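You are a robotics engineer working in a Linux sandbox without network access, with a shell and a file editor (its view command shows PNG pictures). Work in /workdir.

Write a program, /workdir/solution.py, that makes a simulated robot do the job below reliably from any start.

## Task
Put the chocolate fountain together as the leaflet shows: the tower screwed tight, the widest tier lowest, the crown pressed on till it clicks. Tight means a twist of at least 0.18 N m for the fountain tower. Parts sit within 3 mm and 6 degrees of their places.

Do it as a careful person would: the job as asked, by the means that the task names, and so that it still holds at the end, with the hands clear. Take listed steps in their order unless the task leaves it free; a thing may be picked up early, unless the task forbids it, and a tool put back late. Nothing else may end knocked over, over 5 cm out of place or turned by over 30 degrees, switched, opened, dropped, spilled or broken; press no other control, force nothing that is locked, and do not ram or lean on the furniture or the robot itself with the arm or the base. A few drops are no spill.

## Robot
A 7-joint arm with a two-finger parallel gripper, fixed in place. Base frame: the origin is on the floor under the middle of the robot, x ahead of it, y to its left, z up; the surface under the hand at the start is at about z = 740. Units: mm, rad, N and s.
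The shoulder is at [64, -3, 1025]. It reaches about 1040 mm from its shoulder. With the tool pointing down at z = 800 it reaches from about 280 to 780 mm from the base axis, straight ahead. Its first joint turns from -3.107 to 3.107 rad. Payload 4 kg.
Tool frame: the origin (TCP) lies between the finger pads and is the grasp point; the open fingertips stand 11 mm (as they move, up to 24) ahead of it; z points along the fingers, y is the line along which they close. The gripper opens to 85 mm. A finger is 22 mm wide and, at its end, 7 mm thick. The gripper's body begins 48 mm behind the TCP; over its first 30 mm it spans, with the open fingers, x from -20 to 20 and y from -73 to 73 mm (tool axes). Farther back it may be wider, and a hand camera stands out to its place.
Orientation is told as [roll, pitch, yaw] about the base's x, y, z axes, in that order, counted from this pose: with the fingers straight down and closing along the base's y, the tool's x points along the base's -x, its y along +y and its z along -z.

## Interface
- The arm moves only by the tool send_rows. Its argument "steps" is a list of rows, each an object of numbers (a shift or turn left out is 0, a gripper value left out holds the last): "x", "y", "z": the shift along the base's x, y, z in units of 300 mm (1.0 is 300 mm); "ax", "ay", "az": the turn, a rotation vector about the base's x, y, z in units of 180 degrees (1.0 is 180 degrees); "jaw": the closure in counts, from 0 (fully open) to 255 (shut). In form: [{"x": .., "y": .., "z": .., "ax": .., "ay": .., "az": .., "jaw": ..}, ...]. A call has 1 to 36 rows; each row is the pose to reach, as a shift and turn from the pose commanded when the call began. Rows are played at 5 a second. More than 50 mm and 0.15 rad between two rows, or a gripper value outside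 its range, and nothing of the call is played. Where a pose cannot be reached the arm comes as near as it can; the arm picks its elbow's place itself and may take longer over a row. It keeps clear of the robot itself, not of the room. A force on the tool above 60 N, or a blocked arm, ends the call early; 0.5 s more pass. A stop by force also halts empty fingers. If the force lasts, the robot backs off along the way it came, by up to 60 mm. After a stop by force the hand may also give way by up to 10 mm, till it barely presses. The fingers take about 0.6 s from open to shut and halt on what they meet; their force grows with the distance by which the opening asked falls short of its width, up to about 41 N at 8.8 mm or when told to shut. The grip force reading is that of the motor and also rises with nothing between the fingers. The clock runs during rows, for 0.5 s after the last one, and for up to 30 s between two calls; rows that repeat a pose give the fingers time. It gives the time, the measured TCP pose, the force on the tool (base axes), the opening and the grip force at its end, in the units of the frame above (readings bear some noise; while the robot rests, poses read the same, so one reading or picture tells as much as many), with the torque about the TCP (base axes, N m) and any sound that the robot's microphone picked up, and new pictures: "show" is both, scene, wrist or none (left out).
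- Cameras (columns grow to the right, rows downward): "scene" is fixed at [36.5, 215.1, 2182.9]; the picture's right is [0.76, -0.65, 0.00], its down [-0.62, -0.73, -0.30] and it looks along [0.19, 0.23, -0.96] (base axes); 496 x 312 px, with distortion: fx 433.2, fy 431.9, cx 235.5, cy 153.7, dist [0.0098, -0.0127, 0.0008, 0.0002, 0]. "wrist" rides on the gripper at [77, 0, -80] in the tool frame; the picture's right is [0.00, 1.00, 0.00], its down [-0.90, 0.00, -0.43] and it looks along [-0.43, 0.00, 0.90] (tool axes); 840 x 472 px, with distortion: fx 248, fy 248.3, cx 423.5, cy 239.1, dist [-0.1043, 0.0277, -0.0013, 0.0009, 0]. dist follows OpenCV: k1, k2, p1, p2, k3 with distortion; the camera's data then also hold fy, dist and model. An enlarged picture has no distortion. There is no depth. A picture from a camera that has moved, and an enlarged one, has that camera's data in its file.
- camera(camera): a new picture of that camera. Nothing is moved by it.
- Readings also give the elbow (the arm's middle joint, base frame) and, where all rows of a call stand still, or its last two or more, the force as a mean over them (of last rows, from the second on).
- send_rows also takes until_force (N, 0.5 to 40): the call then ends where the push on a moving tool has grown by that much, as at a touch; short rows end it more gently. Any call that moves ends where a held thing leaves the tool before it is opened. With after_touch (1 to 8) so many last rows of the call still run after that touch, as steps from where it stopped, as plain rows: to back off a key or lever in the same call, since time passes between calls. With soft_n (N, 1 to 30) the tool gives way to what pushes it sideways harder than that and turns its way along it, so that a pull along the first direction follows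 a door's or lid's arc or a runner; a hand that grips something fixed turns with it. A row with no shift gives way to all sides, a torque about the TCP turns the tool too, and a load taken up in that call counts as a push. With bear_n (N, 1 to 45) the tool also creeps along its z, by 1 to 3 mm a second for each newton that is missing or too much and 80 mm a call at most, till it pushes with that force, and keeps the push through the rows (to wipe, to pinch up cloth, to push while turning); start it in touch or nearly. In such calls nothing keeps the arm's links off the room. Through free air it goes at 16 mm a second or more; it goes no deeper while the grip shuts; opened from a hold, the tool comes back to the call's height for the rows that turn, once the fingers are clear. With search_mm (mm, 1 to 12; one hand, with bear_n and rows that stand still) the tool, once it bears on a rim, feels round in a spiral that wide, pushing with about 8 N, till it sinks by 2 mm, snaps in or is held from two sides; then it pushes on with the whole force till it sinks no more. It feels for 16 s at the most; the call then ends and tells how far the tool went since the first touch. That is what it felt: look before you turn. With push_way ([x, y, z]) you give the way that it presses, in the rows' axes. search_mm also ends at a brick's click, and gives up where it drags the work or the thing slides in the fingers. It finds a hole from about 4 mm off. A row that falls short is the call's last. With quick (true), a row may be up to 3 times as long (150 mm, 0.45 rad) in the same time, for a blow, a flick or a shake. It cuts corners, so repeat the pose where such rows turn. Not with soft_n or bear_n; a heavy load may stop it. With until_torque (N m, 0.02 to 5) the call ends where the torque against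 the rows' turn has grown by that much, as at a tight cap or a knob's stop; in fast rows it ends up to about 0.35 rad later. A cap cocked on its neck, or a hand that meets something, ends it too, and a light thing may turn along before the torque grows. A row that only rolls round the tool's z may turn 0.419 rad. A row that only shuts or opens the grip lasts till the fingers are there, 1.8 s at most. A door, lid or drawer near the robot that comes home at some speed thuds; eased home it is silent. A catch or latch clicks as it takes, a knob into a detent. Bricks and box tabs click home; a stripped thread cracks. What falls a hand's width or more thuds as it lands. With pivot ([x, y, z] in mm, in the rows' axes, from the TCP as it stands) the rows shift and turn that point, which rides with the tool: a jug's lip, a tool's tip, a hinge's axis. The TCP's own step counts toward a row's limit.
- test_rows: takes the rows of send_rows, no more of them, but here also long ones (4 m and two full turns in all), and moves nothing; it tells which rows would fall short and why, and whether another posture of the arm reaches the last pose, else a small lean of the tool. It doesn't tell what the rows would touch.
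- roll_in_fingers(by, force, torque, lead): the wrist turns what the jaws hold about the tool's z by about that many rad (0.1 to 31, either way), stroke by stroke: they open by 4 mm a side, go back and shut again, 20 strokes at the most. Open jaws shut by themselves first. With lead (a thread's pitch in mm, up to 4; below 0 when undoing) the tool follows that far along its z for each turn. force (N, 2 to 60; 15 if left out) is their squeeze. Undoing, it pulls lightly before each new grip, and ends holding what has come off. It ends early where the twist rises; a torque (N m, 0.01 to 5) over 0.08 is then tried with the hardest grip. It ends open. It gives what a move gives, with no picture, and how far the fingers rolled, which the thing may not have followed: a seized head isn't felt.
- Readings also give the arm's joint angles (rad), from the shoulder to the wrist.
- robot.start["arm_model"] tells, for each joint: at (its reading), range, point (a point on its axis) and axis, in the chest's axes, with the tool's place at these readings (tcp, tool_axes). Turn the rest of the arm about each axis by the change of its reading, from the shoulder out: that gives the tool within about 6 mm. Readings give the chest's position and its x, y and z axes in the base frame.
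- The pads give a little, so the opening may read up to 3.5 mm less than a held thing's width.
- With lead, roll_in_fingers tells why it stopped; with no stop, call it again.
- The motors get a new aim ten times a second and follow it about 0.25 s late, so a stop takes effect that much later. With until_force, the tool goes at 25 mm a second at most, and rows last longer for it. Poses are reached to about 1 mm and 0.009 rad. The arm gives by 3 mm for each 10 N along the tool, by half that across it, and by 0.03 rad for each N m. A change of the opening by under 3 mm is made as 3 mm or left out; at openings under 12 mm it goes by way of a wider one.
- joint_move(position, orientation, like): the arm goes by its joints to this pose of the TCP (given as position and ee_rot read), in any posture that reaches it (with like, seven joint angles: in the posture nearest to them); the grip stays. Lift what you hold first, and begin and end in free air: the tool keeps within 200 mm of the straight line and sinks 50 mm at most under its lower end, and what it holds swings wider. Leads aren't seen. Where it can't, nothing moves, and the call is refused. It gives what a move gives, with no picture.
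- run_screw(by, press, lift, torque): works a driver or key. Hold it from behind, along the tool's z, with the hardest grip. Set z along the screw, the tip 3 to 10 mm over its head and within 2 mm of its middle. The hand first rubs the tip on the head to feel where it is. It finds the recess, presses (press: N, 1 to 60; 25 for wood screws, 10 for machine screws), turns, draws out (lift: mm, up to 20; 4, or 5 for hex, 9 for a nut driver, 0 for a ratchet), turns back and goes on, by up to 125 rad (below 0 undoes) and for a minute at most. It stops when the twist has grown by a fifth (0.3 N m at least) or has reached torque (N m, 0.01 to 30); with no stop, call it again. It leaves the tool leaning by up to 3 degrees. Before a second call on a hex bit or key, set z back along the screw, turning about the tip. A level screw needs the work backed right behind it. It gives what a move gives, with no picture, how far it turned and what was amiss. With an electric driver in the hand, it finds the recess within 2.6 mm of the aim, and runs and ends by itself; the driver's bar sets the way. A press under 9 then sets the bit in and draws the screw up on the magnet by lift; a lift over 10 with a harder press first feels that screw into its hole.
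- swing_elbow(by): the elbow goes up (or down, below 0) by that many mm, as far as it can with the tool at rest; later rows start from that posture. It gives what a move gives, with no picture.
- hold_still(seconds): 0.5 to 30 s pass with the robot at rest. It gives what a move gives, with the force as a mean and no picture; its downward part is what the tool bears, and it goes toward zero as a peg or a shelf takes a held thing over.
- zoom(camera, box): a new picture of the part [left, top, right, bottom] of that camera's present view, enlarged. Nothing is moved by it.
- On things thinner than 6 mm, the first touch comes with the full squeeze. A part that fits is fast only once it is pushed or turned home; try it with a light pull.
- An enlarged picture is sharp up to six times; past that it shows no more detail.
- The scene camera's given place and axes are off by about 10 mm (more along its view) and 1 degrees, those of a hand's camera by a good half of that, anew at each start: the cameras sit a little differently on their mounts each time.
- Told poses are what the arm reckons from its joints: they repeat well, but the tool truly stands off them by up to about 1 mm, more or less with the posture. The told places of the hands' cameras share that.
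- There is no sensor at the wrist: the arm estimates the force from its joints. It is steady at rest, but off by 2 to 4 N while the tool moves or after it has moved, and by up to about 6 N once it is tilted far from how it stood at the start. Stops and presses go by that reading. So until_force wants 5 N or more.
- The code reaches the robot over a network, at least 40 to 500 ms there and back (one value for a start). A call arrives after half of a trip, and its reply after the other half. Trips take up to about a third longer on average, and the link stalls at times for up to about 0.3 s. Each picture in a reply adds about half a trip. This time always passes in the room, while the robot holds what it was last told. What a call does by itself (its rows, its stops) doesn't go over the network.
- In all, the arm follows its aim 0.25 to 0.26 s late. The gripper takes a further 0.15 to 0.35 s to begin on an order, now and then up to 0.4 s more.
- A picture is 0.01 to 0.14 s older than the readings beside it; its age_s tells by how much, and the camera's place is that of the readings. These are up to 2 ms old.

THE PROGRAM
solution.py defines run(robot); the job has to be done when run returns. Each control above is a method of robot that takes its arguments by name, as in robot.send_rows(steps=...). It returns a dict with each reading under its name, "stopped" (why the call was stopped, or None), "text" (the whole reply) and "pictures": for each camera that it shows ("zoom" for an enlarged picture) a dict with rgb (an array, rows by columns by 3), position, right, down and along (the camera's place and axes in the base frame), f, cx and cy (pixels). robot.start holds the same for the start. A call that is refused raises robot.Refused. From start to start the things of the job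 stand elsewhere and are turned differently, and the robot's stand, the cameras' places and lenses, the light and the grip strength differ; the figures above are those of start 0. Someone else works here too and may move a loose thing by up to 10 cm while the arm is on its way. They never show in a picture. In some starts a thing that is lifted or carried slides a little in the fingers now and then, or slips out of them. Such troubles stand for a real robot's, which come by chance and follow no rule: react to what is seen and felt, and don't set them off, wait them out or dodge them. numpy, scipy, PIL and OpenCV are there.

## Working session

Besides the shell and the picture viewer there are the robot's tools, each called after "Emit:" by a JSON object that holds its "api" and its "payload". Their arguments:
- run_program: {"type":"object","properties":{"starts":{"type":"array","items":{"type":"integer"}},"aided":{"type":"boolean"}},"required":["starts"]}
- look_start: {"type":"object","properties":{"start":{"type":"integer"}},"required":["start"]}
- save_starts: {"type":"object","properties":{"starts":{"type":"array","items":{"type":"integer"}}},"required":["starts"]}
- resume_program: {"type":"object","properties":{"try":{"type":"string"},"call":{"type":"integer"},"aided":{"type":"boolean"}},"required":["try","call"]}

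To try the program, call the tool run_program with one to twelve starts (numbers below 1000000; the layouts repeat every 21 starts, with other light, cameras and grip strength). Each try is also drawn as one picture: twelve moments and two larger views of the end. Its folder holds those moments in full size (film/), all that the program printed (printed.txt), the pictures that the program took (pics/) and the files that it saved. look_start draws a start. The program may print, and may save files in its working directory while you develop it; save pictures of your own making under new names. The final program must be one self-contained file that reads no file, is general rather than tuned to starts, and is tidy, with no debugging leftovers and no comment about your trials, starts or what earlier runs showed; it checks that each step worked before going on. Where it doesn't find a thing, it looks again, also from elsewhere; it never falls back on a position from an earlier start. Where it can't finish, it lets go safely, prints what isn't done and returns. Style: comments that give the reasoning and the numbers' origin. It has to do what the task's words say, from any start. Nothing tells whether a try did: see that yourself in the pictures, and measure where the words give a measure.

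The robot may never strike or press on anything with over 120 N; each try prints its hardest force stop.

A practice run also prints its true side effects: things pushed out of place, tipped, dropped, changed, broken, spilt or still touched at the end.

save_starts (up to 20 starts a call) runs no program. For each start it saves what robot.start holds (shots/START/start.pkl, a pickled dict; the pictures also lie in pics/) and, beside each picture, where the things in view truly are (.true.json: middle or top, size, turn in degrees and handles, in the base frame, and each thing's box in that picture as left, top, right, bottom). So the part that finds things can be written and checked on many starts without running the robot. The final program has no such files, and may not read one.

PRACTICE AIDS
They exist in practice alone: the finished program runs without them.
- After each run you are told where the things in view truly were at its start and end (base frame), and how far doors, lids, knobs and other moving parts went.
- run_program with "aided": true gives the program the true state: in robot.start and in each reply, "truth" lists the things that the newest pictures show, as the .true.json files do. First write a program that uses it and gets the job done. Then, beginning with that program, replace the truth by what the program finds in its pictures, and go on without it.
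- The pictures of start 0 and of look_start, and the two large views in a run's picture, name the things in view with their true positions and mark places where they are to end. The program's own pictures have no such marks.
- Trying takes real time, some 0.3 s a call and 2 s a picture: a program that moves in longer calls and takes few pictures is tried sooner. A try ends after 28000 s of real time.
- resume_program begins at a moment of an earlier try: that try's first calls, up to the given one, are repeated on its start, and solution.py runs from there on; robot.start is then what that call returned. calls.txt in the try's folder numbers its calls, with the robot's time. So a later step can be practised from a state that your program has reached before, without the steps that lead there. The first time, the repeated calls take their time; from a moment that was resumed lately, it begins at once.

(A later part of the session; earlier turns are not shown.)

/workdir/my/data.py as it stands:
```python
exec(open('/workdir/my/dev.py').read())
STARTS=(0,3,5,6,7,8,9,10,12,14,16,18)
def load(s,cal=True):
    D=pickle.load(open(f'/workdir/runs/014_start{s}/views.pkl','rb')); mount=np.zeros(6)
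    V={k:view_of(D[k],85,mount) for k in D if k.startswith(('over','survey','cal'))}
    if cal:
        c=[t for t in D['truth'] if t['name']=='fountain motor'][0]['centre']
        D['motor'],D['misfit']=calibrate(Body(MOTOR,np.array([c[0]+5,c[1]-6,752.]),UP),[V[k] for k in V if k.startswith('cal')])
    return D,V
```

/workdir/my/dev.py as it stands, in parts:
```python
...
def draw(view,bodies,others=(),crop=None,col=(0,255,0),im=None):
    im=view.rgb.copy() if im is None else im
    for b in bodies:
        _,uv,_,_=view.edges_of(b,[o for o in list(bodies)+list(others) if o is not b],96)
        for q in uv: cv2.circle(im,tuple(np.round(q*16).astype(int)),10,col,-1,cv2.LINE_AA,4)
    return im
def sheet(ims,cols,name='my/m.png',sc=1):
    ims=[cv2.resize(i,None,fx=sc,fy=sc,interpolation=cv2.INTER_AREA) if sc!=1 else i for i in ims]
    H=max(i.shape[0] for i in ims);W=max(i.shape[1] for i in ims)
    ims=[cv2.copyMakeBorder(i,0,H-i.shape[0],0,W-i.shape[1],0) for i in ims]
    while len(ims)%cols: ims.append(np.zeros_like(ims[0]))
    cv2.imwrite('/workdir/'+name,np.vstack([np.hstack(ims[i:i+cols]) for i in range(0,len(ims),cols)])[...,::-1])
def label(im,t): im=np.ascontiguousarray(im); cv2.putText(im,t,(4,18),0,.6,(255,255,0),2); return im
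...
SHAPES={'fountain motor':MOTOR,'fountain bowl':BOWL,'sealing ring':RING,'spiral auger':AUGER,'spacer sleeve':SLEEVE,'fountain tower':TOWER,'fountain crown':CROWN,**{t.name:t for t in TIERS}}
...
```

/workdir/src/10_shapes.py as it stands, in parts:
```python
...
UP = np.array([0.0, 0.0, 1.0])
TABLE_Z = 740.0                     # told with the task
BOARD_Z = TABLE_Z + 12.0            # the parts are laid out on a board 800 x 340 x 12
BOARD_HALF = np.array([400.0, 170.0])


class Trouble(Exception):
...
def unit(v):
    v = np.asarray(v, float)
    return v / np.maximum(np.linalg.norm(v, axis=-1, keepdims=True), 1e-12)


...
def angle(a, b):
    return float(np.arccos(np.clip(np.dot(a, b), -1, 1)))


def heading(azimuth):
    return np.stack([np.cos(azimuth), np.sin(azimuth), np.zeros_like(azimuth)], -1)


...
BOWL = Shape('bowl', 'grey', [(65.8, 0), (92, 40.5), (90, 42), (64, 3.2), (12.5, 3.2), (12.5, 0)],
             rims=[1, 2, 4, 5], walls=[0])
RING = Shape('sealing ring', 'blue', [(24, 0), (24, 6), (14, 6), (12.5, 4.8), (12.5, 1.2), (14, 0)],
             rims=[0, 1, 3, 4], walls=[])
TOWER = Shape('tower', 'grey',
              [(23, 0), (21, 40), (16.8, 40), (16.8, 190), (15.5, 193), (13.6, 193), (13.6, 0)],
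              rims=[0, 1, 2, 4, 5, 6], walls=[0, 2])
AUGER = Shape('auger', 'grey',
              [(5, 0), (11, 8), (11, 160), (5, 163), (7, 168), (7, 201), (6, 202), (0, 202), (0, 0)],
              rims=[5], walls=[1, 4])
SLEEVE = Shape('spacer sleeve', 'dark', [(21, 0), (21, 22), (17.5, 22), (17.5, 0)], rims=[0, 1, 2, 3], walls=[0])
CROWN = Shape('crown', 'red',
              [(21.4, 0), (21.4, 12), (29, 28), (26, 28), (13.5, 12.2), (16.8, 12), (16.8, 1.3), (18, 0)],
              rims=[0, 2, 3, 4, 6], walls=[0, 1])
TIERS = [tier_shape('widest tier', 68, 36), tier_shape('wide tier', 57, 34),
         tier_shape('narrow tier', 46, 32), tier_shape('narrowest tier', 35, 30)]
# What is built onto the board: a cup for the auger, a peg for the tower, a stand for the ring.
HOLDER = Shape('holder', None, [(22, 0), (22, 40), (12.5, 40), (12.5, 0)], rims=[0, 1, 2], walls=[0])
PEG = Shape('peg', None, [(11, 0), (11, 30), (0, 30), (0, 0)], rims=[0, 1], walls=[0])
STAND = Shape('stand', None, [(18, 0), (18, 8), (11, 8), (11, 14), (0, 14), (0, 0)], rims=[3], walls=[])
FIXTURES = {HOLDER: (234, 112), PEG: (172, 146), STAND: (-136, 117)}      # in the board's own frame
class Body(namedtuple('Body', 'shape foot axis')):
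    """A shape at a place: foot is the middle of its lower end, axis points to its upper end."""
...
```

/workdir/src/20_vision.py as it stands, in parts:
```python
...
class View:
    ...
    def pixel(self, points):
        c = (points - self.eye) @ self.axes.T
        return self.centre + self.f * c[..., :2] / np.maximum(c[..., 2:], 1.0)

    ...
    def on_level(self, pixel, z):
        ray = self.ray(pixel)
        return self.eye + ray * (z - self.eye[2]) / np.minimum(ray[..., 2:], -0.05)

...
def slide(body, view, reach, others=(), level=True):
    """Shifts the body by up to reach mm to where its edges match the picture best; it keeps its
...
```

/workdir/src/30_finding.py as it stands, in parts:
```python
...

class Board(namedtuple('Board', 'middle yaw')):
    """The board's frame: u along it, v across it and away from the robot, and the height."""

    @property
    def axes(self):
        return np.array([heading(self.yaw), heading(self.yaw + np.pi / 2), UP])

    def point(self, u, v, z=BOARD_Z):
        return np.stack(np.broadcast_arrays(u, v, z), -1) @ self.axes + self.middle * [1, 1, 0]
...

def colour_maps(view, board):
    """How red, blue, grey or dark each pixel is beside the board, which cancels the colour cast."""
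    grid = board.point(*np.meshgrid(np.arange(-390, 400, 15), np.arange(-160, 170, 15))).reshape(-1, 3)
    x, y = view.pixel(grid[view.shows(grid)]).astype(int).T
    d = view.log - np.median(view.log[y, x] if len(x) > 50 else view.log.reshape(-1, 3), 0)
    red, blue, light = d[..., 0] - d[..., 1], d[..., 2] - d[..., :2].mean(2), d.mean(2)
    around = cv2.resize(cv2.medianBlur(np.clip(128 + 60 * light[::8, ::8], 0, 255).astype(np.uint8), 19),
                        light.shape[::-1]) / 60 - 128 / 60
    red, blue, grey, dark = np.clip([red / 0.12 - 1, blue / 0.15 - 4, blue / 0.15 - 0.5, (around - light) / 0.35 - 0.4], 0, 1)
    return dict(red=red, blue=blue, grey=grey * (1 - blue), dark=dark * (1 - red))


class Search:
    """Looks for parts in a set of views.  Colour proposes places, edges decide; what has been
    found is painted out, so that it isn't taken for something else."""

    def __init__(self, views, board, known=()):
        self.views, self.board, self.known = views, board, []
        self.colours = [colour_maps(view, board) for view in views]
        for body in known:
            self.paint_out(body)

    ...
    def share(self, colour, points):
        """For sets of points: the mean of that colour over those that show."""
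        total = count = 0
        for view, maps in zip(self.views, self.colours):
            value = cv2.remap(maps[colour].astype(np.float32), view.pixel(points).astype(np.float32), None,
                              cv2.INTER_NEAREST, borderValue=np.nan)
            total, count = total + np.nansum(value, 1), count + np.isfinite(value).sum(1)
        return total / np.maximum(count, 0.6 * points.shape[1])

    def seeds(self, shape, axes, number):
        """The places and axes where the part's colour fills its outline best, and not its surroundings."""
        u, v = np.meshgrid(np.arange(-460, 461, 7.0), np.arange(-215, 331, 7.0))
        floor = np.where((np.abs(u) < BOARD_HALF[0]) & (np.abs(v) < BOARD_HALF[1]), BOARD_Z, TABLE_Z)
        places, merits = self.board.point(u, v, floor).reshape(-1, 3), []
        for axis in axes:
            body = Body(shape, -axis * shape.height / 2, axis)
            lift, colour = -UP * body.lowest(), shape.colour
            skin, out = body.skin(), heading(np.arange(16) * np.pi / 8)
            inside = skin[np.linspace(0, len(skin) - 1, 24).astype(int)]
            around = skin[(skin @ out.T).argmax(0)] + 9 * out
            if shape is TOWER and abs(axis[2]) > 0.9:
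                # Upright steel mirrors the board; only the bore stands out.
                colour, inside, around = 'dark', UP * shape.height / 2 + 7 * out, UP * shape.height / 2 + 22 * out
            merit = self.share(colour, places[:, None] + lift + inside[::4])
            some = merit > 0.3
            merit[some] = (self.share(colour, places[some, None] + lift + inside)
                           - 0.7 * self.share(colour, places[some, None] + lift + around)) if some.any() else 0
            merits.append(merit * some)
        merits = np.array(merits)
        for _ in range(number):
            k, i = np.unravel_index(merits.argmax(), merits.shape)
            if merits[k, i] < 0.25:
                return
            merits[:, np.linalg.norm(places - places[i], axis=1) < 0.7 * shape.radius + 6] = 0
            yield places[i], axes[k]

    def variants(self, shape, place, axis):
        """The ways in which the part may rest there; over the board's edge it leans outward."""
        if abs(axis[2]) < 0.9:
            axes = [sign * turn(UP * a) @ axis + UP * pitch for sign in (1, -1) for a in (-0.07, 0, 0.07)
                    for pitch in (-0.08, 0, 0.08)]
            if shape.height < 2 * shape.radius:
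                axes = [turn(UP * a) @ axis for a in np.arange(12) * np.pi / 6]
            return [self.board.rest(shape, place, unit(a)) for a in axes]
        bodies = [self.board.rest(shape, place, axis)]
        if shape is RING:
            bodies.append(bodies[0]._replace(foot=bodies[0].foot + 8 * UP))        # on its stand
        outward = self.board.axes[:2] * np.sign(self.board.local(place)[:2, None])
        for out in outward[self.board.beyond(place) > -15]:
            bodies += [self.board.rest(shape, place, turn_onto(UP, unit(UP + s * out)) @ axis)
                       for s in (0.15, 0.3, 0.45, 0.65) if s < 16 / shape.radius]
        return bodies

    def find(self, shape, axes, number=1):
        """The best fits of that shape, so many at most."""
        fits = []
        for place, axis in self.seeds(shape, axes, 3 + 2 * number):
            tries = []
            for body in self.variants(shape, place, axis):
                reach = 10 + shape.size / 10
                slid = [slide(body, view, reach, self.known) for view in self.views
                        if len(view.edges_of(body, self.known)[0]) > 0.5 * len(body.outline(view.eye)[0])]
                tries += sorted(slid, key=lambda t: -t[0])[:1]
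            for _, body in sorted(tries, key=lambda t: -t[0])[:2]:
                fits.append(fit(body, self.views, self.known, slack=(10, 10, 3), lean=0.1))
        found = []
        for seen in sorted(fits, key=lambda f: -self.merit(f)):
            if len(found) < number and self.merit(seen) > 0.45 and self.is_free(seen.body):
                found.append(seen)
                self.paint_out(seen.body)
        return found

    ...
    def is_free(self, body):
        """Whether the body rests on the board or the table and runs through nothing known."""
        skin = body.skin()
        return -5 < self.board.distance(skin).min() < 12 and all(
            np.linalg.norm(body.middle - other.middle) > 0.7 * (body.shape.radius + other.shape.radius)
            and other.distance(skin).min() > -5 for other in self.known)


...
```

View /workdir/my/m.png

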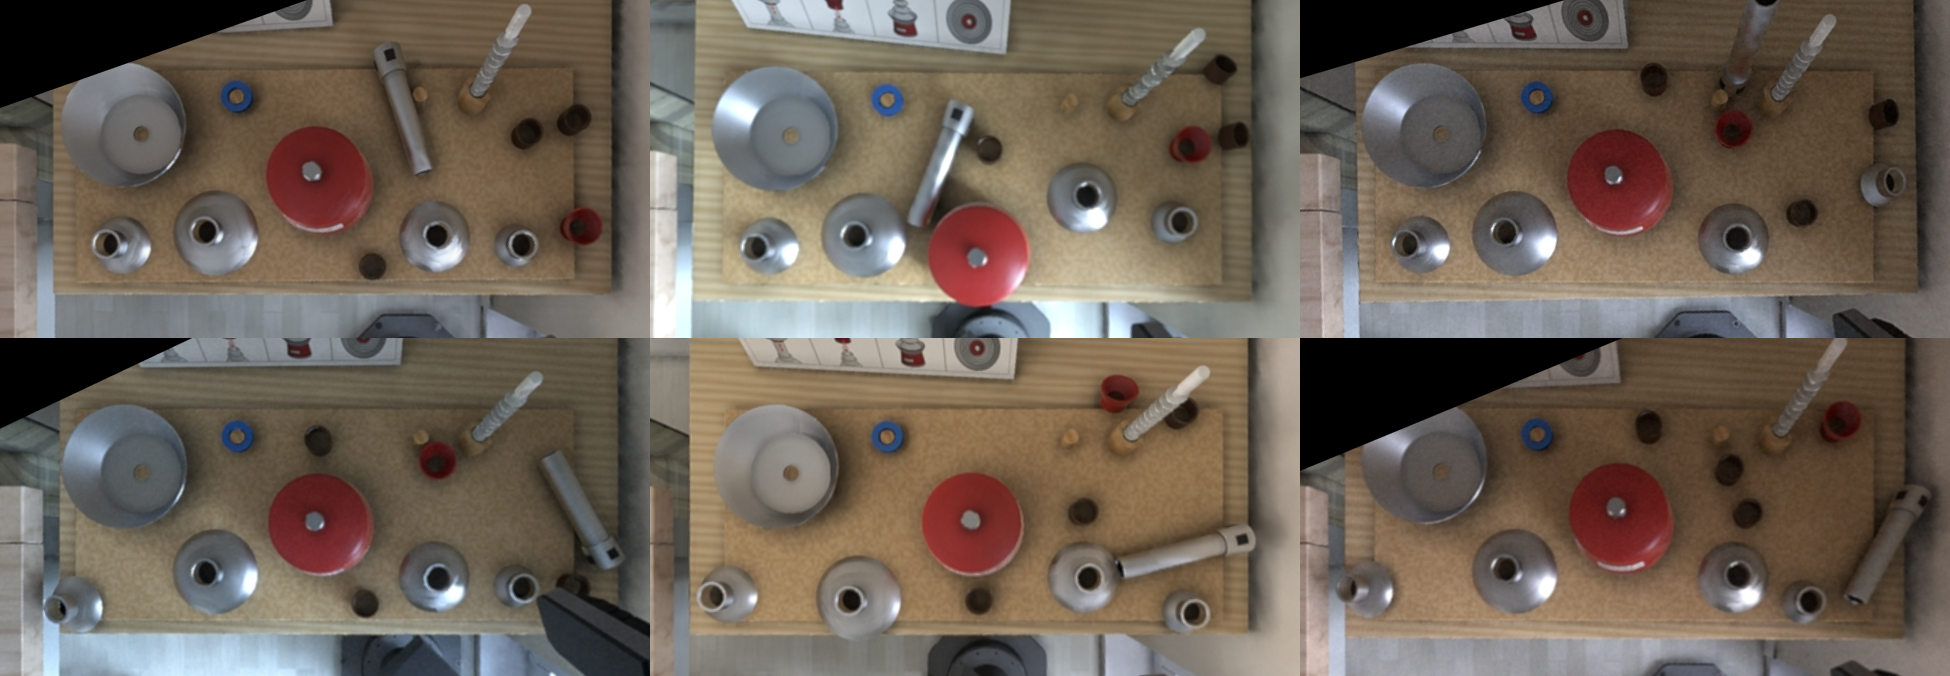

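```bash
cd /workdir && python - <<'E'
s=open('src/30_finding.py').read()
a=s.index('class Board'); b=s.index('def colour_maps')
s=s[:a]+'''class Slab(namedtuple('Slab', 'middle yaw half')):
    """The board, or the table's front part: u runs along it, v across and away from the robot."""

    @property
    def axes(self):
        return np.array([heading(self.yaw), heading(self.yaw + np.pi / 2), UP])

    def point(self, u, v, z=BOARD_Z):
        return np.stack(np.broadcast_arrays(u, v, z), -1) @ self.axes + self.middle * [1, 1, 0]

    def local(self, points):
        return (points - self.middle * [1, 1, 0]) @ self.axes.T

    def beyond(self, points):
        """How far the points are outside its ends and its sides."""
        return np.abs(self.local(points)[..., :2]) - self.half

    def distance(self, points):
        """Signed distance to the board or the table under it."""
        out = np.concatenate([self.beyond(points), points[..., 2:] - BOARD_Z], -1)
        box = np.linalg.norm(np.maximum(out, 0), axis=-1) + np.minimum(out.max(-1), 0)
        return np.minimum(box, points[..., 2] - TABLE_Z)

    def floor(self, points):
        return np.where(self.beyond(points).max(-1) < 0, BOARD_Z, TABLE_Z)

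    def rest(self, shape, middle, axis):
        """The body with its middle over that place, let down till it touches."""
        body = Body(shape, middle - axis * shape.height / 2, axis)
        skin = body.skin()
        return body._replace(foot=body.foot + UP * (self.floor(skin) - skin[:, 2]).max())


def rise_across(views, points, measure):
    """For rows of points on the table: how a measure of the colour rises from row to row, as the
    mean along the row.  Steps are clipped, so that a few things lying across count for little."""
    total = count = 0
    for view in views:
        seen = cv2.remap(view.log, view.pixel(points).astype(np.float32), None, cv2.INTER_LINEAR,
                         borderValue=(np.nan,) * 3) @ measure
        rise = np.clip(np.pad(seen[4:] - seen[:-4], ((2, 2), (0, 0))), -0.12, 0.12)
        total, count = total + np.nansum(rise, 1), count + np.isfinite(rise).sum(1)
    return total / np.maximum(count, points.shape[1] / 2)


def find_table(views, near, yaws, reach):
    """The table's front edge and its two ends: there warm wood meets grey floor or wall.  Gives
    how clear they are, and the table's front part (as deep as parts may lie)."""
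    shifts, warmth, best = np.arange(-reach, reach, reach / 60)[:, None], np.array([1, 0, -1]), (-1, None)
    for yaw in yaws:
        frame = Slab(near, yaw, None)
        front = rise_across(views, frame.point(np.arange(-400, 400, 6), shifts - TABLE_HALF[1], TABLE_Z), warmth)
        v = shifts[front.argmax(), 0]
        along = v + np.arange(10, 400, 6) - TABLE_HALF[1]
        ends = [rise_across(views, frame.point(side * (TABLE_HALF[0] - shifts), along, TABLE_Z), warmth)
                for side in (-1, 1)]
        left, right = [shifts[end.argmax(), 0] for end in ends]
        merit = (2 * front.max() + ends[0].max() + ends[1].max()) / 4
        if merit > best[0]:
            best = merit, Slab(frame.point((left - right) / 2, v), yaw, TABLE_HALF - [(left + right) / 2, 0])
    return best


def find_board(views, table):
    """The board lies within the table's edges, nearly square to them; it casts a thin shadow."""
    shifts, light, best = np.arange(-60, 60, 1.0)[:, None], np.ones(3) / 3, (-1, None)
    start = table.point(0, BOARD_HALF[1] + 30 - table.half[1])
    for yaw in table.yaw + np.radians(np.arange(-4, 4.1, 0.25)):
        frame, place, merit = Slab(start, yaw, BOARD_HALF), [], 0
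        for k, rows in enumerate((lambda a, b: frame.point(a, b), lambda a, b: frame.point(b, a))):
            along, clear = np.arange(5 - BOARD_HALF[1 - k], BOARD_HALF[1 - k], 3), 0
            for side in (-1, 1):
                points = rows(shifts + side * BOARD_HALF[k], along)
                inside = table.beyond(points)[..., k].max(1) < -8
                clear = clear + np.where(inside, -side * rise_across(views, points, light), -1)
            place.append(shifts[clear.argmax(), 0])
            merit += clear.max() * BOARD_HALF[1 - k]
        if merit > best[0]:
            best = merit, Slab(frame.point(*place), yaw, BOARD_HALF)
    return best[1]


'''+s[b:]
s=s.replace("""        floor = np.where((np.abs(u) < BOARD_HALF[0]) & (np.abs(v) < BOARD_HALF[1]), BOARD_Z, TABLE_Z)
        places, merits = self.board.point(u, v, floor).reshape(-1, 3), []
""","""        places, merits = self.board.point(u, v).reshape(-1, 3), []
        places[:, 2] = self.board.floor(places)
""")
open('src/30_finding.py','w').write(s)
s=open('src/10_shapes.py').read()
s=s.replace("""BOARD_HALF = np.array([400.0, 170.0])
""","""BOARD_HALF = np.array([400.0, 170.0])
TABLE_HALF = np.array([450.0, 270.0])       # about the table's size, as deep as parts may have rolled
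""")
open('src/10_shapes.py','w').write(s)
E
cat > my/t3.py <<'E'
exec(open('/workdir/my/data.py').read())
for s in STARTS:
    D,V=load(s,False); o,y=D['board']; v=V['over']; az=np.arctan2(v.eye[1],v.eye[0]-60)
    S=pickle.load(open(f'shots/{s}/start.pkl','rb'))['pictures']['scene']; aim=S['position']+np.array(S['along'])*(752-S['position'][2])/S['along'][2]
    t=time.time(); m,T=find_table([v],aim+70*heading(az),az-np.pi/2+np.radians(np.arange(-60,61,1.0)),180); t1=time.time()-t
    tb=[t for t in D['truth'] if t['name']=='fountain board'][0]; TB=Slab(np.array(tb['centre']),y,BOARD_HALF)
    D,V=load(s); t=time.time(); W=[V['survey0'],V['survey1']]; m2,T2=find_table(W,T.middle,T.yaw+np.radians(np.arange(-2,2.1,.2)),45); B=find_board(W,T2)
    print(s,'%.3f'%m,TB.local(T.middle)[:2],T.half[0],'%.1f'%np.degrees(T.yaw-y),'%.1fs'%t1,'| %.3f'%m2,TB.local(T2.middle)[:2],T2.half[0],'%.1f'%np.degrees(T2.yaw-y),'| board',TB.local(B.middle)[:2],'%.1f'%np.degrees(B.yaw-y),'%.1fs'%(time.time()-t))
E
python my/t3.py
```

```text
0 0.120 [ 8.15 68.52] 453.0 -0.4 0.2s | 0.114 [ 9.69 79.01] 458.25 -0.2 | board [-0.53  0.96] 0.3 0.5s
3 0.120 [-6.88 66.05] 465.0 0.5 0.2s | 0.085 [-1.64 69.06] 456.75 0.1 | board [-1.48 -3.94] -0.1 0.5s
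5 0.113 [-0.26 65.99] 460.5 0.0 0.2s | 0.098 [ 1.99 65.97] 458.25 -0.4 | board [0.5  0.97] 0.1 0.4s
6 0.116 [-21.76  76.34] 457.5 1.6 0.2s | 0.113 [-16.83  73.42] 457.875 1.0 | board [ 0.42 -0.5 ] 0.3 0.4s
7 0.113 [ 9.8  77.63] 451.5 -0.3 0.2s | 0.110 [18.42 73.12] 456.375 -0.1 | board [ 0.32 -1.78] -0.3 0.4s
8 0.109 [-14.46  77.31] 457.5 0.1 0.2s | 0.103 [ 1.29 70.58] 458.25 0.1 | board [1.39 0.58] -0.2 0.4s
9 0.120 [31.   75.76] 447.0 1.2 0.2s | 0.114 [17.16 74.01] 457.875 1.0 | board [0.41 1.01] 0.0 0.4s
10 0.118 [-4.55 69.4 ] 453.0 -0.1 0.2s | 0.115 [ 0.32 69.4 ] 458.625 -0.1 | board [ 0.24 -0.6 ] -0.1 0.4s
12 0.108 [-15.32  62.23] 465.0 0.0 0.2s | 0.070 [-9.85 98.26] 457.875 0.2 | board [31.06 37.97] -3.3 0.4s
14 0.104 [18.07 69.26] 462.0 -0.3 0.2s | 0.112 [22.56 75.27] 457.5 0.1 | board [0.68 0.24] 0.1 0.4s
16 0.118 [ 8.27 77.63] 460.5 -0.5 0.2s | 0.113 [ 0.01 69.4 ] 458.25 -0.1 | board [-0.13 -0.6 ] 0.1 0.4s
18 0.115 [-10.41  60.07] 456.0 0.7 0.2s | 0.083 [ 0.94 71.98] 457.5 -0.5 | board [ 0.37 -0.02] -0.2 0.5s
```

```bash
cd /workdir && sed -i 's/TABLE_HALF = np.array(\[450.0, 270.0\])      /TABLE_HALF = np.array([458.0, 270.0])      /' src/10_shapes.py && cat > my/t3.py <<'E'
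exec(open('/workdir/my/data.py').read())
ims=[]
for s in ([int(a) for a in sys.argv[1:]] or STARTS):
    D,V=load(s); o,y=D['board']; W=[V['survey0'],V['survey1']]
    _,T=find_table(W+[V['over']],o+70*heading(y+np.pi/2),y+np.radians(np.arange(-2,2.1,.2)),45); B=find_board(W,T)
    t=time.time(); S=Search(W,B,[D['motor']]+[Body(k,B.point(*p),UP) for k,p in FIXTURES.items() if k is not STAND]); F=[]
    for sh,axes,n in [(BOWL,[UP],1),(RING,[UP],1),(CROWN,[UP],1),(AUGER,[UP],1),(TOWER,LYING+[UP],1)]+[(k,[UP],1) for k in TIERS]+[(SLEEVE,[UP],3)]:
        F+=S.find(sh,axes,n)
    out=[]
    for tr in D['truth0']+[t for t in D['truth'] if t['name'] not in [u['name'] for u in D['truth0']]]:
        if tr['name'] in SHAPES and tr['name']!='fountain motor':
            c=[f for f in F if f.body.shape is SHAPES[tr['name']]]; nm=tr['name'].replace('fountain ','').replace(' tier','').split()[-1]
            if not c: out.append(nm+' MISSING'); continue
            f=min(c,key=lambda f:np.linalg.norm(f.body.middle-tr['centre'])); e=np.linalg.norm(f.body.middle-tr['centre']); et=np.degrees(angle(f.body.axis,UP))-tr['tilt']
            out.append('%s %.2f'%(nm,S.merit(f))+(' E%.0f T%.0f(%d)'%(e,et,tr['tilt']) if e>4 or abs(et)>4 else ''))
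    print(s,'%.1fs'%(time.time()-t),', '.join(out))
    ims+=[label(draw(v,S.known),str(s)) for v in W[::-1]]
sheet(ims[:8],2)
E
python my/t3.py
```

```text
0 4.1s bowl 0.70, ring 0.80, auger 0.85, widest 0.73, sleeve 0.60, wide 0.76, sleeve 0.74, narrow 0.79, sleeve 0.60, narrowest 0.68, tower 0.51 E361 T-91(92), crown 0.81
3 3.6s bowl 0.70, ring 0.63 E2 T6(0), auger 0.82, widest 0.63, sleeve 0.67, wide 0.70, sleeve 0.59 E2 T4(0), narrow 0.66, sleeve 0.61, narrowest 0.47, tower MISSING, crown 0.81
5 4.0s bowl 0.70, ring 0.75, auger 0.83, widest 0.74, sleeve 0.68, wide 0.88, sleeve 0.52, narrow 0.75, sleeve 0.63, narrowest 0.65, tower 0.46 E385 T-91(92), crown 0.71
6 3.7s bowl 0.70, ring 0.90, auger 0.91, widest 0.85, sleeve 0.67 E170 T-22(24), wide 0.81, sleeve 0.67, narrow 0.82, sleeve 0.67, narrowest 0.75, tower MISSING, crown 0.91
7 3.6s bowl 0.72, ring 0.69, auger 0.73, widest 0.77, sleeve 0.58, wide 0.75, sleeve 0.64, narrow MISSING, sleeve 0.57, narrowest 0.50, tower MISSING, crown MISSING
8 4.0s bowl 0.72, ring 0.74, auger 0.87, widest 0.78, sleeve 0.72 E94 T21(0), wide 0.73, sleeve 0.72, narrow MISSING, sleeve 0.67, narrowest 0.89, tower MISSING, crown 0.77
9 3.6s bowl 0.73, ring 0.86, auger 0.85, widest 0.86, sleeve 0.73, wide 0.82, sleeve 0.69, narrow MISSING, sleeve 0.69 E206 T25(0), narrowest 0.84, tower 0.49 E247 T0(0), crown 0.87
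10 4.4s bowl 0.69, ring 0.79, auger 0.85, widest 0.77, sleeve 0.73, wide 0.73, sleeve 0.63, narrow 0.79, sleeve 0.69, narrowest 0.57 E2 T5(0), tower 0.53 E569 T1(92), crown 0.64
12 4.4s bowl 0.70, ring 0.86, auger MISSING, widest 0.73, sleeve 0.62, wide 0.64, sleeve 0.62, narrow 0.73, sleeve 0.72, narrowest 0.73, tower MISSING, crown 0.54
14 4.6s bowl 0.74, ring 0.81, auger 0.89, widest 0.80, sleeve 0.75, wide 0.83, sleeve 0.61, narrow 0.81, sleeve 0.73, narrowest 0.81, tower MISSING, crown 0.88
16 4.6s bowl 0.70, ring 0.85, auger 0.87, widest 0.81, sleeve 0.73, wide 0.85, sleeve 0.64, narrow 0.85, sleeve 0.64 E121 T3(0), narrowest 0.66, tower 0.52 E370 T-89(90), crown 0.85
18 4.5s bowl 0.74, ring 0.83, auger 0.85, widest 0.81, sleeve 0.64 E74 T2(0), wide 0.80, sleeve 0.68, narrow MISSING, sleeve 0.64, narrowest 0.60, tower 0.46 E248 T-86(87), crown 0.82
```

```bash
cd /workdir && cat > my/t4.py <<'E'
exec(open('/workdir/my/data.py').read())
ims=[]
for s,sh,axes in ((0,TOWER,LYING),(14,TOWER,LYING),(12,TOWER,LYING),(7,TIERS[2],[UP]),(18,TIERS[2],[UP]),(7,CROWN,[UP]),(12,AUGER,[UP]),(16,SLEEVE,[UP]),(6,SLEEVE,[UP])):
    D,V=load(s); o,y=D['board']; W=[V['survey0'],V['survey1']]
    _,T=find_table(W+[V['over']],o+70*heading(y+np.pi/2),y+np.radians(np.arange(-2,2.1,.2)),45); B=find_board(W,T)
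    S=Search(W,B,[D['motor']]+[Body(k,B.point(*p),UP) for k,p in FIXTURES.items() if k is not STAND])
    S.find(BOWL,[UP])
    if sh is not TOWER: [S.find(k,[UP]) for k in TIERS if k is not sh and (sh not in TIERS or k.radius>sh.radius)]
    v=W[sh is TIERS[2]]; im=v.rgb.copy(); L=[]
    for place,axis in S.seeds(sh,axes,5):
        tries=[slide(b,v,15,S.known) for b in S.variants(sh,place,axis)]; m,b=max(tries,key=lambda t:t[0]); f=fit(b,W,S.known,slack=(10,10,3),lean=.1)
        draw(v,[f.body],im=im); q=v.pixel(place).astype(int); cv2.circle(im,tuple(q),3,(255,0,255),-1); cv2.putText(im,'%.2f %.2f %.2f %d'%(m,f.match,f.first,S.is_free(f.body)),tuple(q+[-60,30]),0,.5,(255,255,0),1)
    ims.append(label(im,'%d %s'%(s,sh.name))[:,:700])
sheet(ims,3,sc=.9)
E
python my/t4.py
```

```text
(no output)
```

View /workdir/my/m.png

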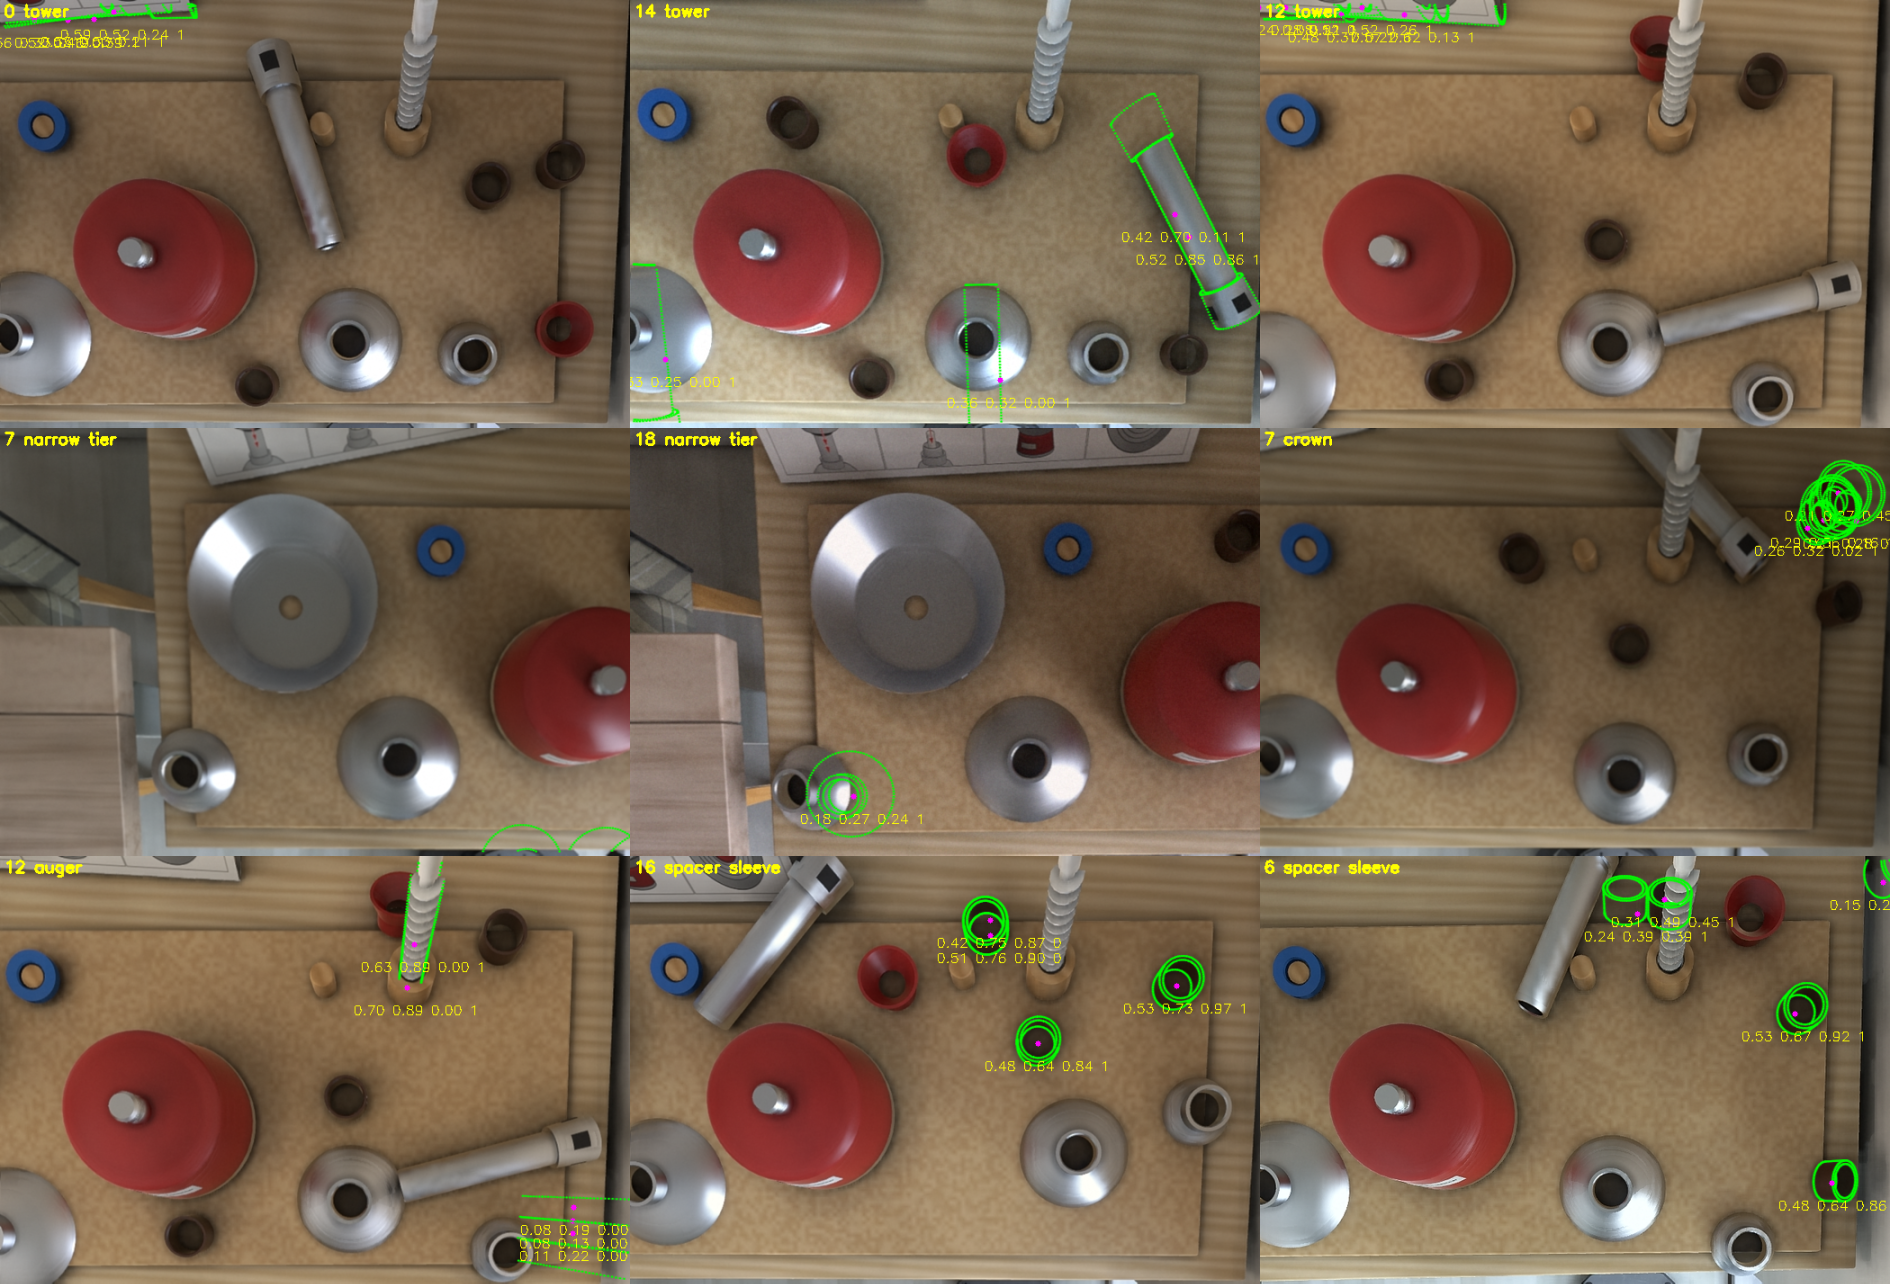

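```bash
cd /workdir && cat > my/t4.py <<'E'
exec(open('/workdir/my/data.py').read())
import json
ims=[]
for s in range(20):
    th=json.load(open(f'shots/{s}/pics/000_scene.true.json'))['things']+json.load(open(f'shots/{s}/pics/000_wrist.true.json'))['things']
    B=[t for t in th if t['name']=='fountain bowl'][0]; y=np.radians(B['yaw']); o=np.array(B['centre'])+291*heading(y)-63*heading(y+np.pi/2); S=Slab(o,y,BOARD_HALF)
    for t in th:
        if t['name'] not in SHAPES and t['name']!='fountain board': print(s,t['name'],S.local(np.array(t['centre'])).round(),t['size'],t['yaw']-B['yaw'],t['tilt'],t.get('foot_top_z')); break
for s,k,P in ((7,'survey0',(400,170)),(16,'survey0',(200,170)),(8,'survey0',(220,190)),(9,'survey0',(180,170))):
    D,V=load(s); B=Slab(*D['board'],BOARD_HALF); x,y=V[k].pixel(B.point(*P)).astype(int); y=max(y,70); ims.append(cv2.resize(V[k].rgb[y-70:y+70,x-70:x+70],None,fx=3,fy=3,interpolation=cv2.INTER_CUBIC))
    print([(t['name'],B.local(np.array(t['centre'])).round(),t['tilt'],t['size'],t['foot_top_z']) for t in D['truth'] if np.linalg.norm(B.local(np.array(t['centre']))[:2]-P)<40])
sheet(ims,4)
E
python my/t4.py
```

```text
[('fountain crown', array([397., 157., 762.]), 29, [58.0, 58.0, 28.0], [733.0, 792.0])]
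[('spacer sleeve', array([172., 157., 763.]), 0, [42.0, 42.0, 22.0], [752.0, 774.0])]
[('spacer sleeve', array([223., 184., 758.]), 21, [42.0, 42.0, 22.0], [738.0, 778.0])]
[('fountain tower', array([172., 146., 848.]), 0, [46.0, 46.0, 193.0], [752.0, 945.0])]
```

View /workdir/my/m.png

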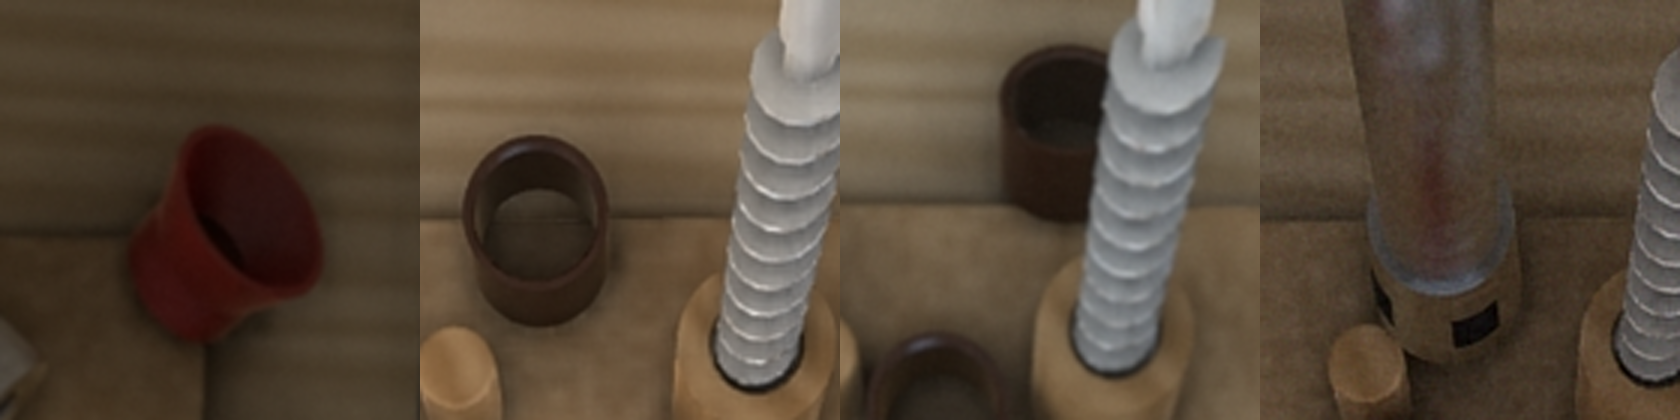

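```bash
cd /workdir && python - <<'E'
s=open('src/30_finding.py').read()
# bench
a=s.index('    def distance(self, points):'); b=s.index('def rise_across')
s=s[:a].rstrip('\n')+'''


class Bench(namedtuple('Bench', 'table board leaflet')):
    """What stays put.  The leaflet is given by its lower edge, from which it leans back."""

    def fixtures(self):
        return [Body(shape, self.board.point(*place), UP) for shape, place in FIXTURES.items()]

    def floor(self, points):
        return np.where(self.board.beyond(points).max(-1) < 0, BOARD_Z, TABLE_Z)

    def to_floor(self, points):
        """Signed distance to the board or the table under it."""
        out = np.concatenate([self.board.beyond(points), points[..., 2:] - BOARD_Z], -1)
        box = np.linalg.norm(np.maximum(out, 0), axis=-1) + np.minimum(out.max(-1), 0)
        return np.minimum(box, points[..., 2] - TABLE_Z)

    def to_leaflet(self, points):
        """It leans back by some 35 degrees; 25 leaves room for error."""
        u, v, z = np.moveaxis(self.leaflet.local(points), -1, 0)
        return np.maximum(np.abs(u) - self.leaflet.half[0], 0.42 * (z - TABLE_Z) - 0.91 * v)

    def rest(self, shape, middle, axis):
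        """The body with its middle over that place, let down till it touches."""
        body = Body(shape, middle - axis * shape.height / 2, axis)
        skin = body.skin()
        return body._replace(foot=body.foot + UP * (self.floor(skin) - skin[:, 2]).max())


'''+s[b:]
s=s.replace('''class Search:''','''def find_leaflet(views, table, board):
    """The leaflet's lower edge: the front of a grey patch behind the board that is wider than any part."""
    step = 4
    u, v = np.meshgrid(np.arange(15 - table.half[0], table.half[0] - 15, step), np.arange(-130, 330, step), indexing='ij')
    points = table.point(u, v + 100, TABLE_Z)
    seen = np.array([cv2.remap(colour_maps(view, board)['grey'], view.pixel(points).astype(np.float32), None,
                               cv2.INTER_LINEAR, borderValue=np.nan) for view in views])
    grey = np.nansum(seen, 0) > 0.5 * np.isfinite(seen).sum(0) - 0.01          # unseen counts as grey
    grey &= board.local(points)[..., 1] > BOARD_HALF[1]
    grey = cv2.morphologyEx(cv2.morphologyEx(grey.astype(np.uint8), cv2.MORPH_CLOSE, np.ones((3, 3))), cv2.MORPH_OPEN,
                            cv2.getStructuringElement(cv2.MORPH_ELLIPSE, (15, 15)))
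    front = points[np.arange(len(u)), np.where(grey.any(1), grey.argmax(1), -1)]
    best = None, None
    for i, j in itertools.combinations(range(0, len(front), 6), 2):
        edge = Slab(front[i], np.arctan2(*(front[j] - front[i])[1::-1]), None)
        off = edge.local(front)[:, 1]
        on = (np.abs(off) < 5) & (table.local(front)[:, 1] < table.half[1])
        merit = on.sum() - 3 * (off < -10).sum()
        if on.any() and (best[0] is None or merit > best[0]):
            low, high = edge.local(front[on])[[0, -1], 0]
            best = merit, Slab(edge.point((low + high) / 2, 0), edge.yaw, np.array([(high - low) / 2 + 25, 0]))
    return best[1] or Slab(table.point(0, table.half[1]), table.yaw, table.half)


class Search:''')
s=s.replace('''    def __init__(self, views, board, known=()):
        self.views, self.board, self.known = views, board, []
        self.colours = [colour_maps(view, board) for view in views]
        for body in known:''','''    def __init__(self, views, bench, known=()):
        self.views, self.bench, self.board, self.known = views, bench, bench.board, []
        self.colours = [colour_maps(view, bench.board) for view in views]
        for view, maps in zip(views, self.colours):
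            # Floor, wall and leaflet are grey or dark as well.
            below = view.on_level(np.moveaxis(np.indices(view.rgb.shape[:2])[::-1], 0, -1), TABLE_Z)
            off = np.abs(bench.table.local(below)[..., :2] - [0, 200]) > bench.table.half + [-3, 197]
            for name in ('grey', 'dark'):
                maps[name][off.any(-1) | (bench.to_leaflet(below) < 5)] = np.nan
        for body in known:''')
s=s.replace("self.board.floor(","self.bench.floor(").replace("self.board.rest(","self.bench.rest(").replace("self.board.distance(skin)","self.bench.to_floor(skin)")
s=s.replace('''        for out in outward[self.board.beyond(place) > -15]:
''','''        outward = list(outward[self.board.beyond(place) > -20])
        for out in outward + [unit(sum(outward))] * (len(outward) == 2):
''')
s=s.replace("return dict(red=red, blue=blue, grey=grey * (1 - blue), dark=dark * (1 - red))","return dict(red=red, blue=blue, grey=grey * (1 - blue), dark=dark * (1 - red))")
s=s.replace("red, blue, grey, dark = np.clip([red / 0.12 - 1, blue / 0.15 - 4, blue / 0.15 - 0.5, (around - light) / 0.35 - 0.4], 0, 1)","red, blue, grey, dark = np.clip(np.float32([red / 0.12 - 1, blue / 0.15 - 4, blue / 0.12 - 0.4,\n                                                (around - light) / 0.35 - 0.4]), 0, 1)")
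s=s.replace("maps[colour].astype(np.float32)","maps[colour]")
s=s.replace("3 + 2 * number","5 + 2 * number")
open('src/30_finding.py','w').write(s)
s=open('src/10_shapes.py').read()
s=s.replace("a cup for the auger, a peg for the tower, a stand for the ring","a cup for the auger, a peg, and a stand for the ring")
open('src/10_shapes.py','w').write(s)
E
cat > my/t4.py <<'E'
exec(open('/workdir/my/data.py').read())
ims=[]
for s in STARTS:
    D,V=load(s); o,y=D['board']; W=[V['survey0'],V['survey1']]
    _,T=find_table(W+[V['over']],o+70*heading(y+np.pi/2),y+np.radians(np.arange(-2,2.1,.2)),45); B=find_board(W,T); L=find_leaflet(W+[V['over']],T,B)
    out=[]
    for sh,p in ((PEG,(148,112)),(HOLDER,(234,112))):
        f=fit(slide(Body(sh,B.point(*p),UP),W[0],15)[1],list(V.values()),slack=(9,9,9),lean=.001); out+=[B.local(f.body.foot).round(1),round(f.match,2)]
    print(s,B.local(L.middle)[:2].round(),round(np.degrees(L.yaw-B.yaw)),L.half[0].round(),*out)
    v=V['over']; im=v.rgb.copy()
    for S_,z in ((T,740),(B,752),(L,740)): cv2.polylines(im,[v.pixel(S_.point(S_.half[0]*np.array([-1,1,1,-1]),S_.half[1]*np.array([-1,-1,1,1]),z)).astype(np.int32)],True,(0,255,0))
    ims.append(im[:300,170:690])
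sheet(ims,4,sc=.9)
E
python my/t4.py
```

```text
0 [-206.  235.] 2 225.0 [151.3 115.9 748. ] 0.57 [235.9 115.6 750.8] 0.69
3 [-165.  229.] -6 232.0 [151.2 114.5 753.4] 0.61 [235.5 116.1 752.8] 0.57
5 [-215.  221.] 3 229.0 [149.6 114.1 751.3] 0.69 [234.5 114.6 751.4] 0.57
6 [-257.  245.] 1 229.0 [149.4 115.7 748.9] 0.67 [234.5 116.7 748.7] 0.68
7 [-173.  236.] 11 233.0 [149.2 114.5 752.2] 0.68 [233.9 114.9 753.1] 0.61
8 [-224.  199.] 0 231.0 [148.6 114.7 749.8] 0.73 [234.  115.9 750.6] 0.64
9 [-208.  216.] 1 229.0 [149.3 114.3 748.8] 0.78 [234.7 115.2 751.3] 0.62
10 [-169.  193.] 8 201.0 [149.6 115.1 750. ] 0.75 [235.  115.3 751.3] 0.62
12 [-155.  236.] -3 235.0 [149.1 115.4 749.7] 0.69 [234.3 116.3 750.3] 0.57
14 [-156.  249.] 0 291.0 [149.  114.7 749.1] 0.74 [234.2 115.3 751.1] 0.58
16 [-224.  190.] -5 246.0 [149.7 114.3 752. ] 0.79 [234.7 116.4 748.7] 0.68
18 [-232.  211.] 1 225.0 [148.6 114.4 750.4] 0.68 [233.5 114.5 754.2] 0.63
```

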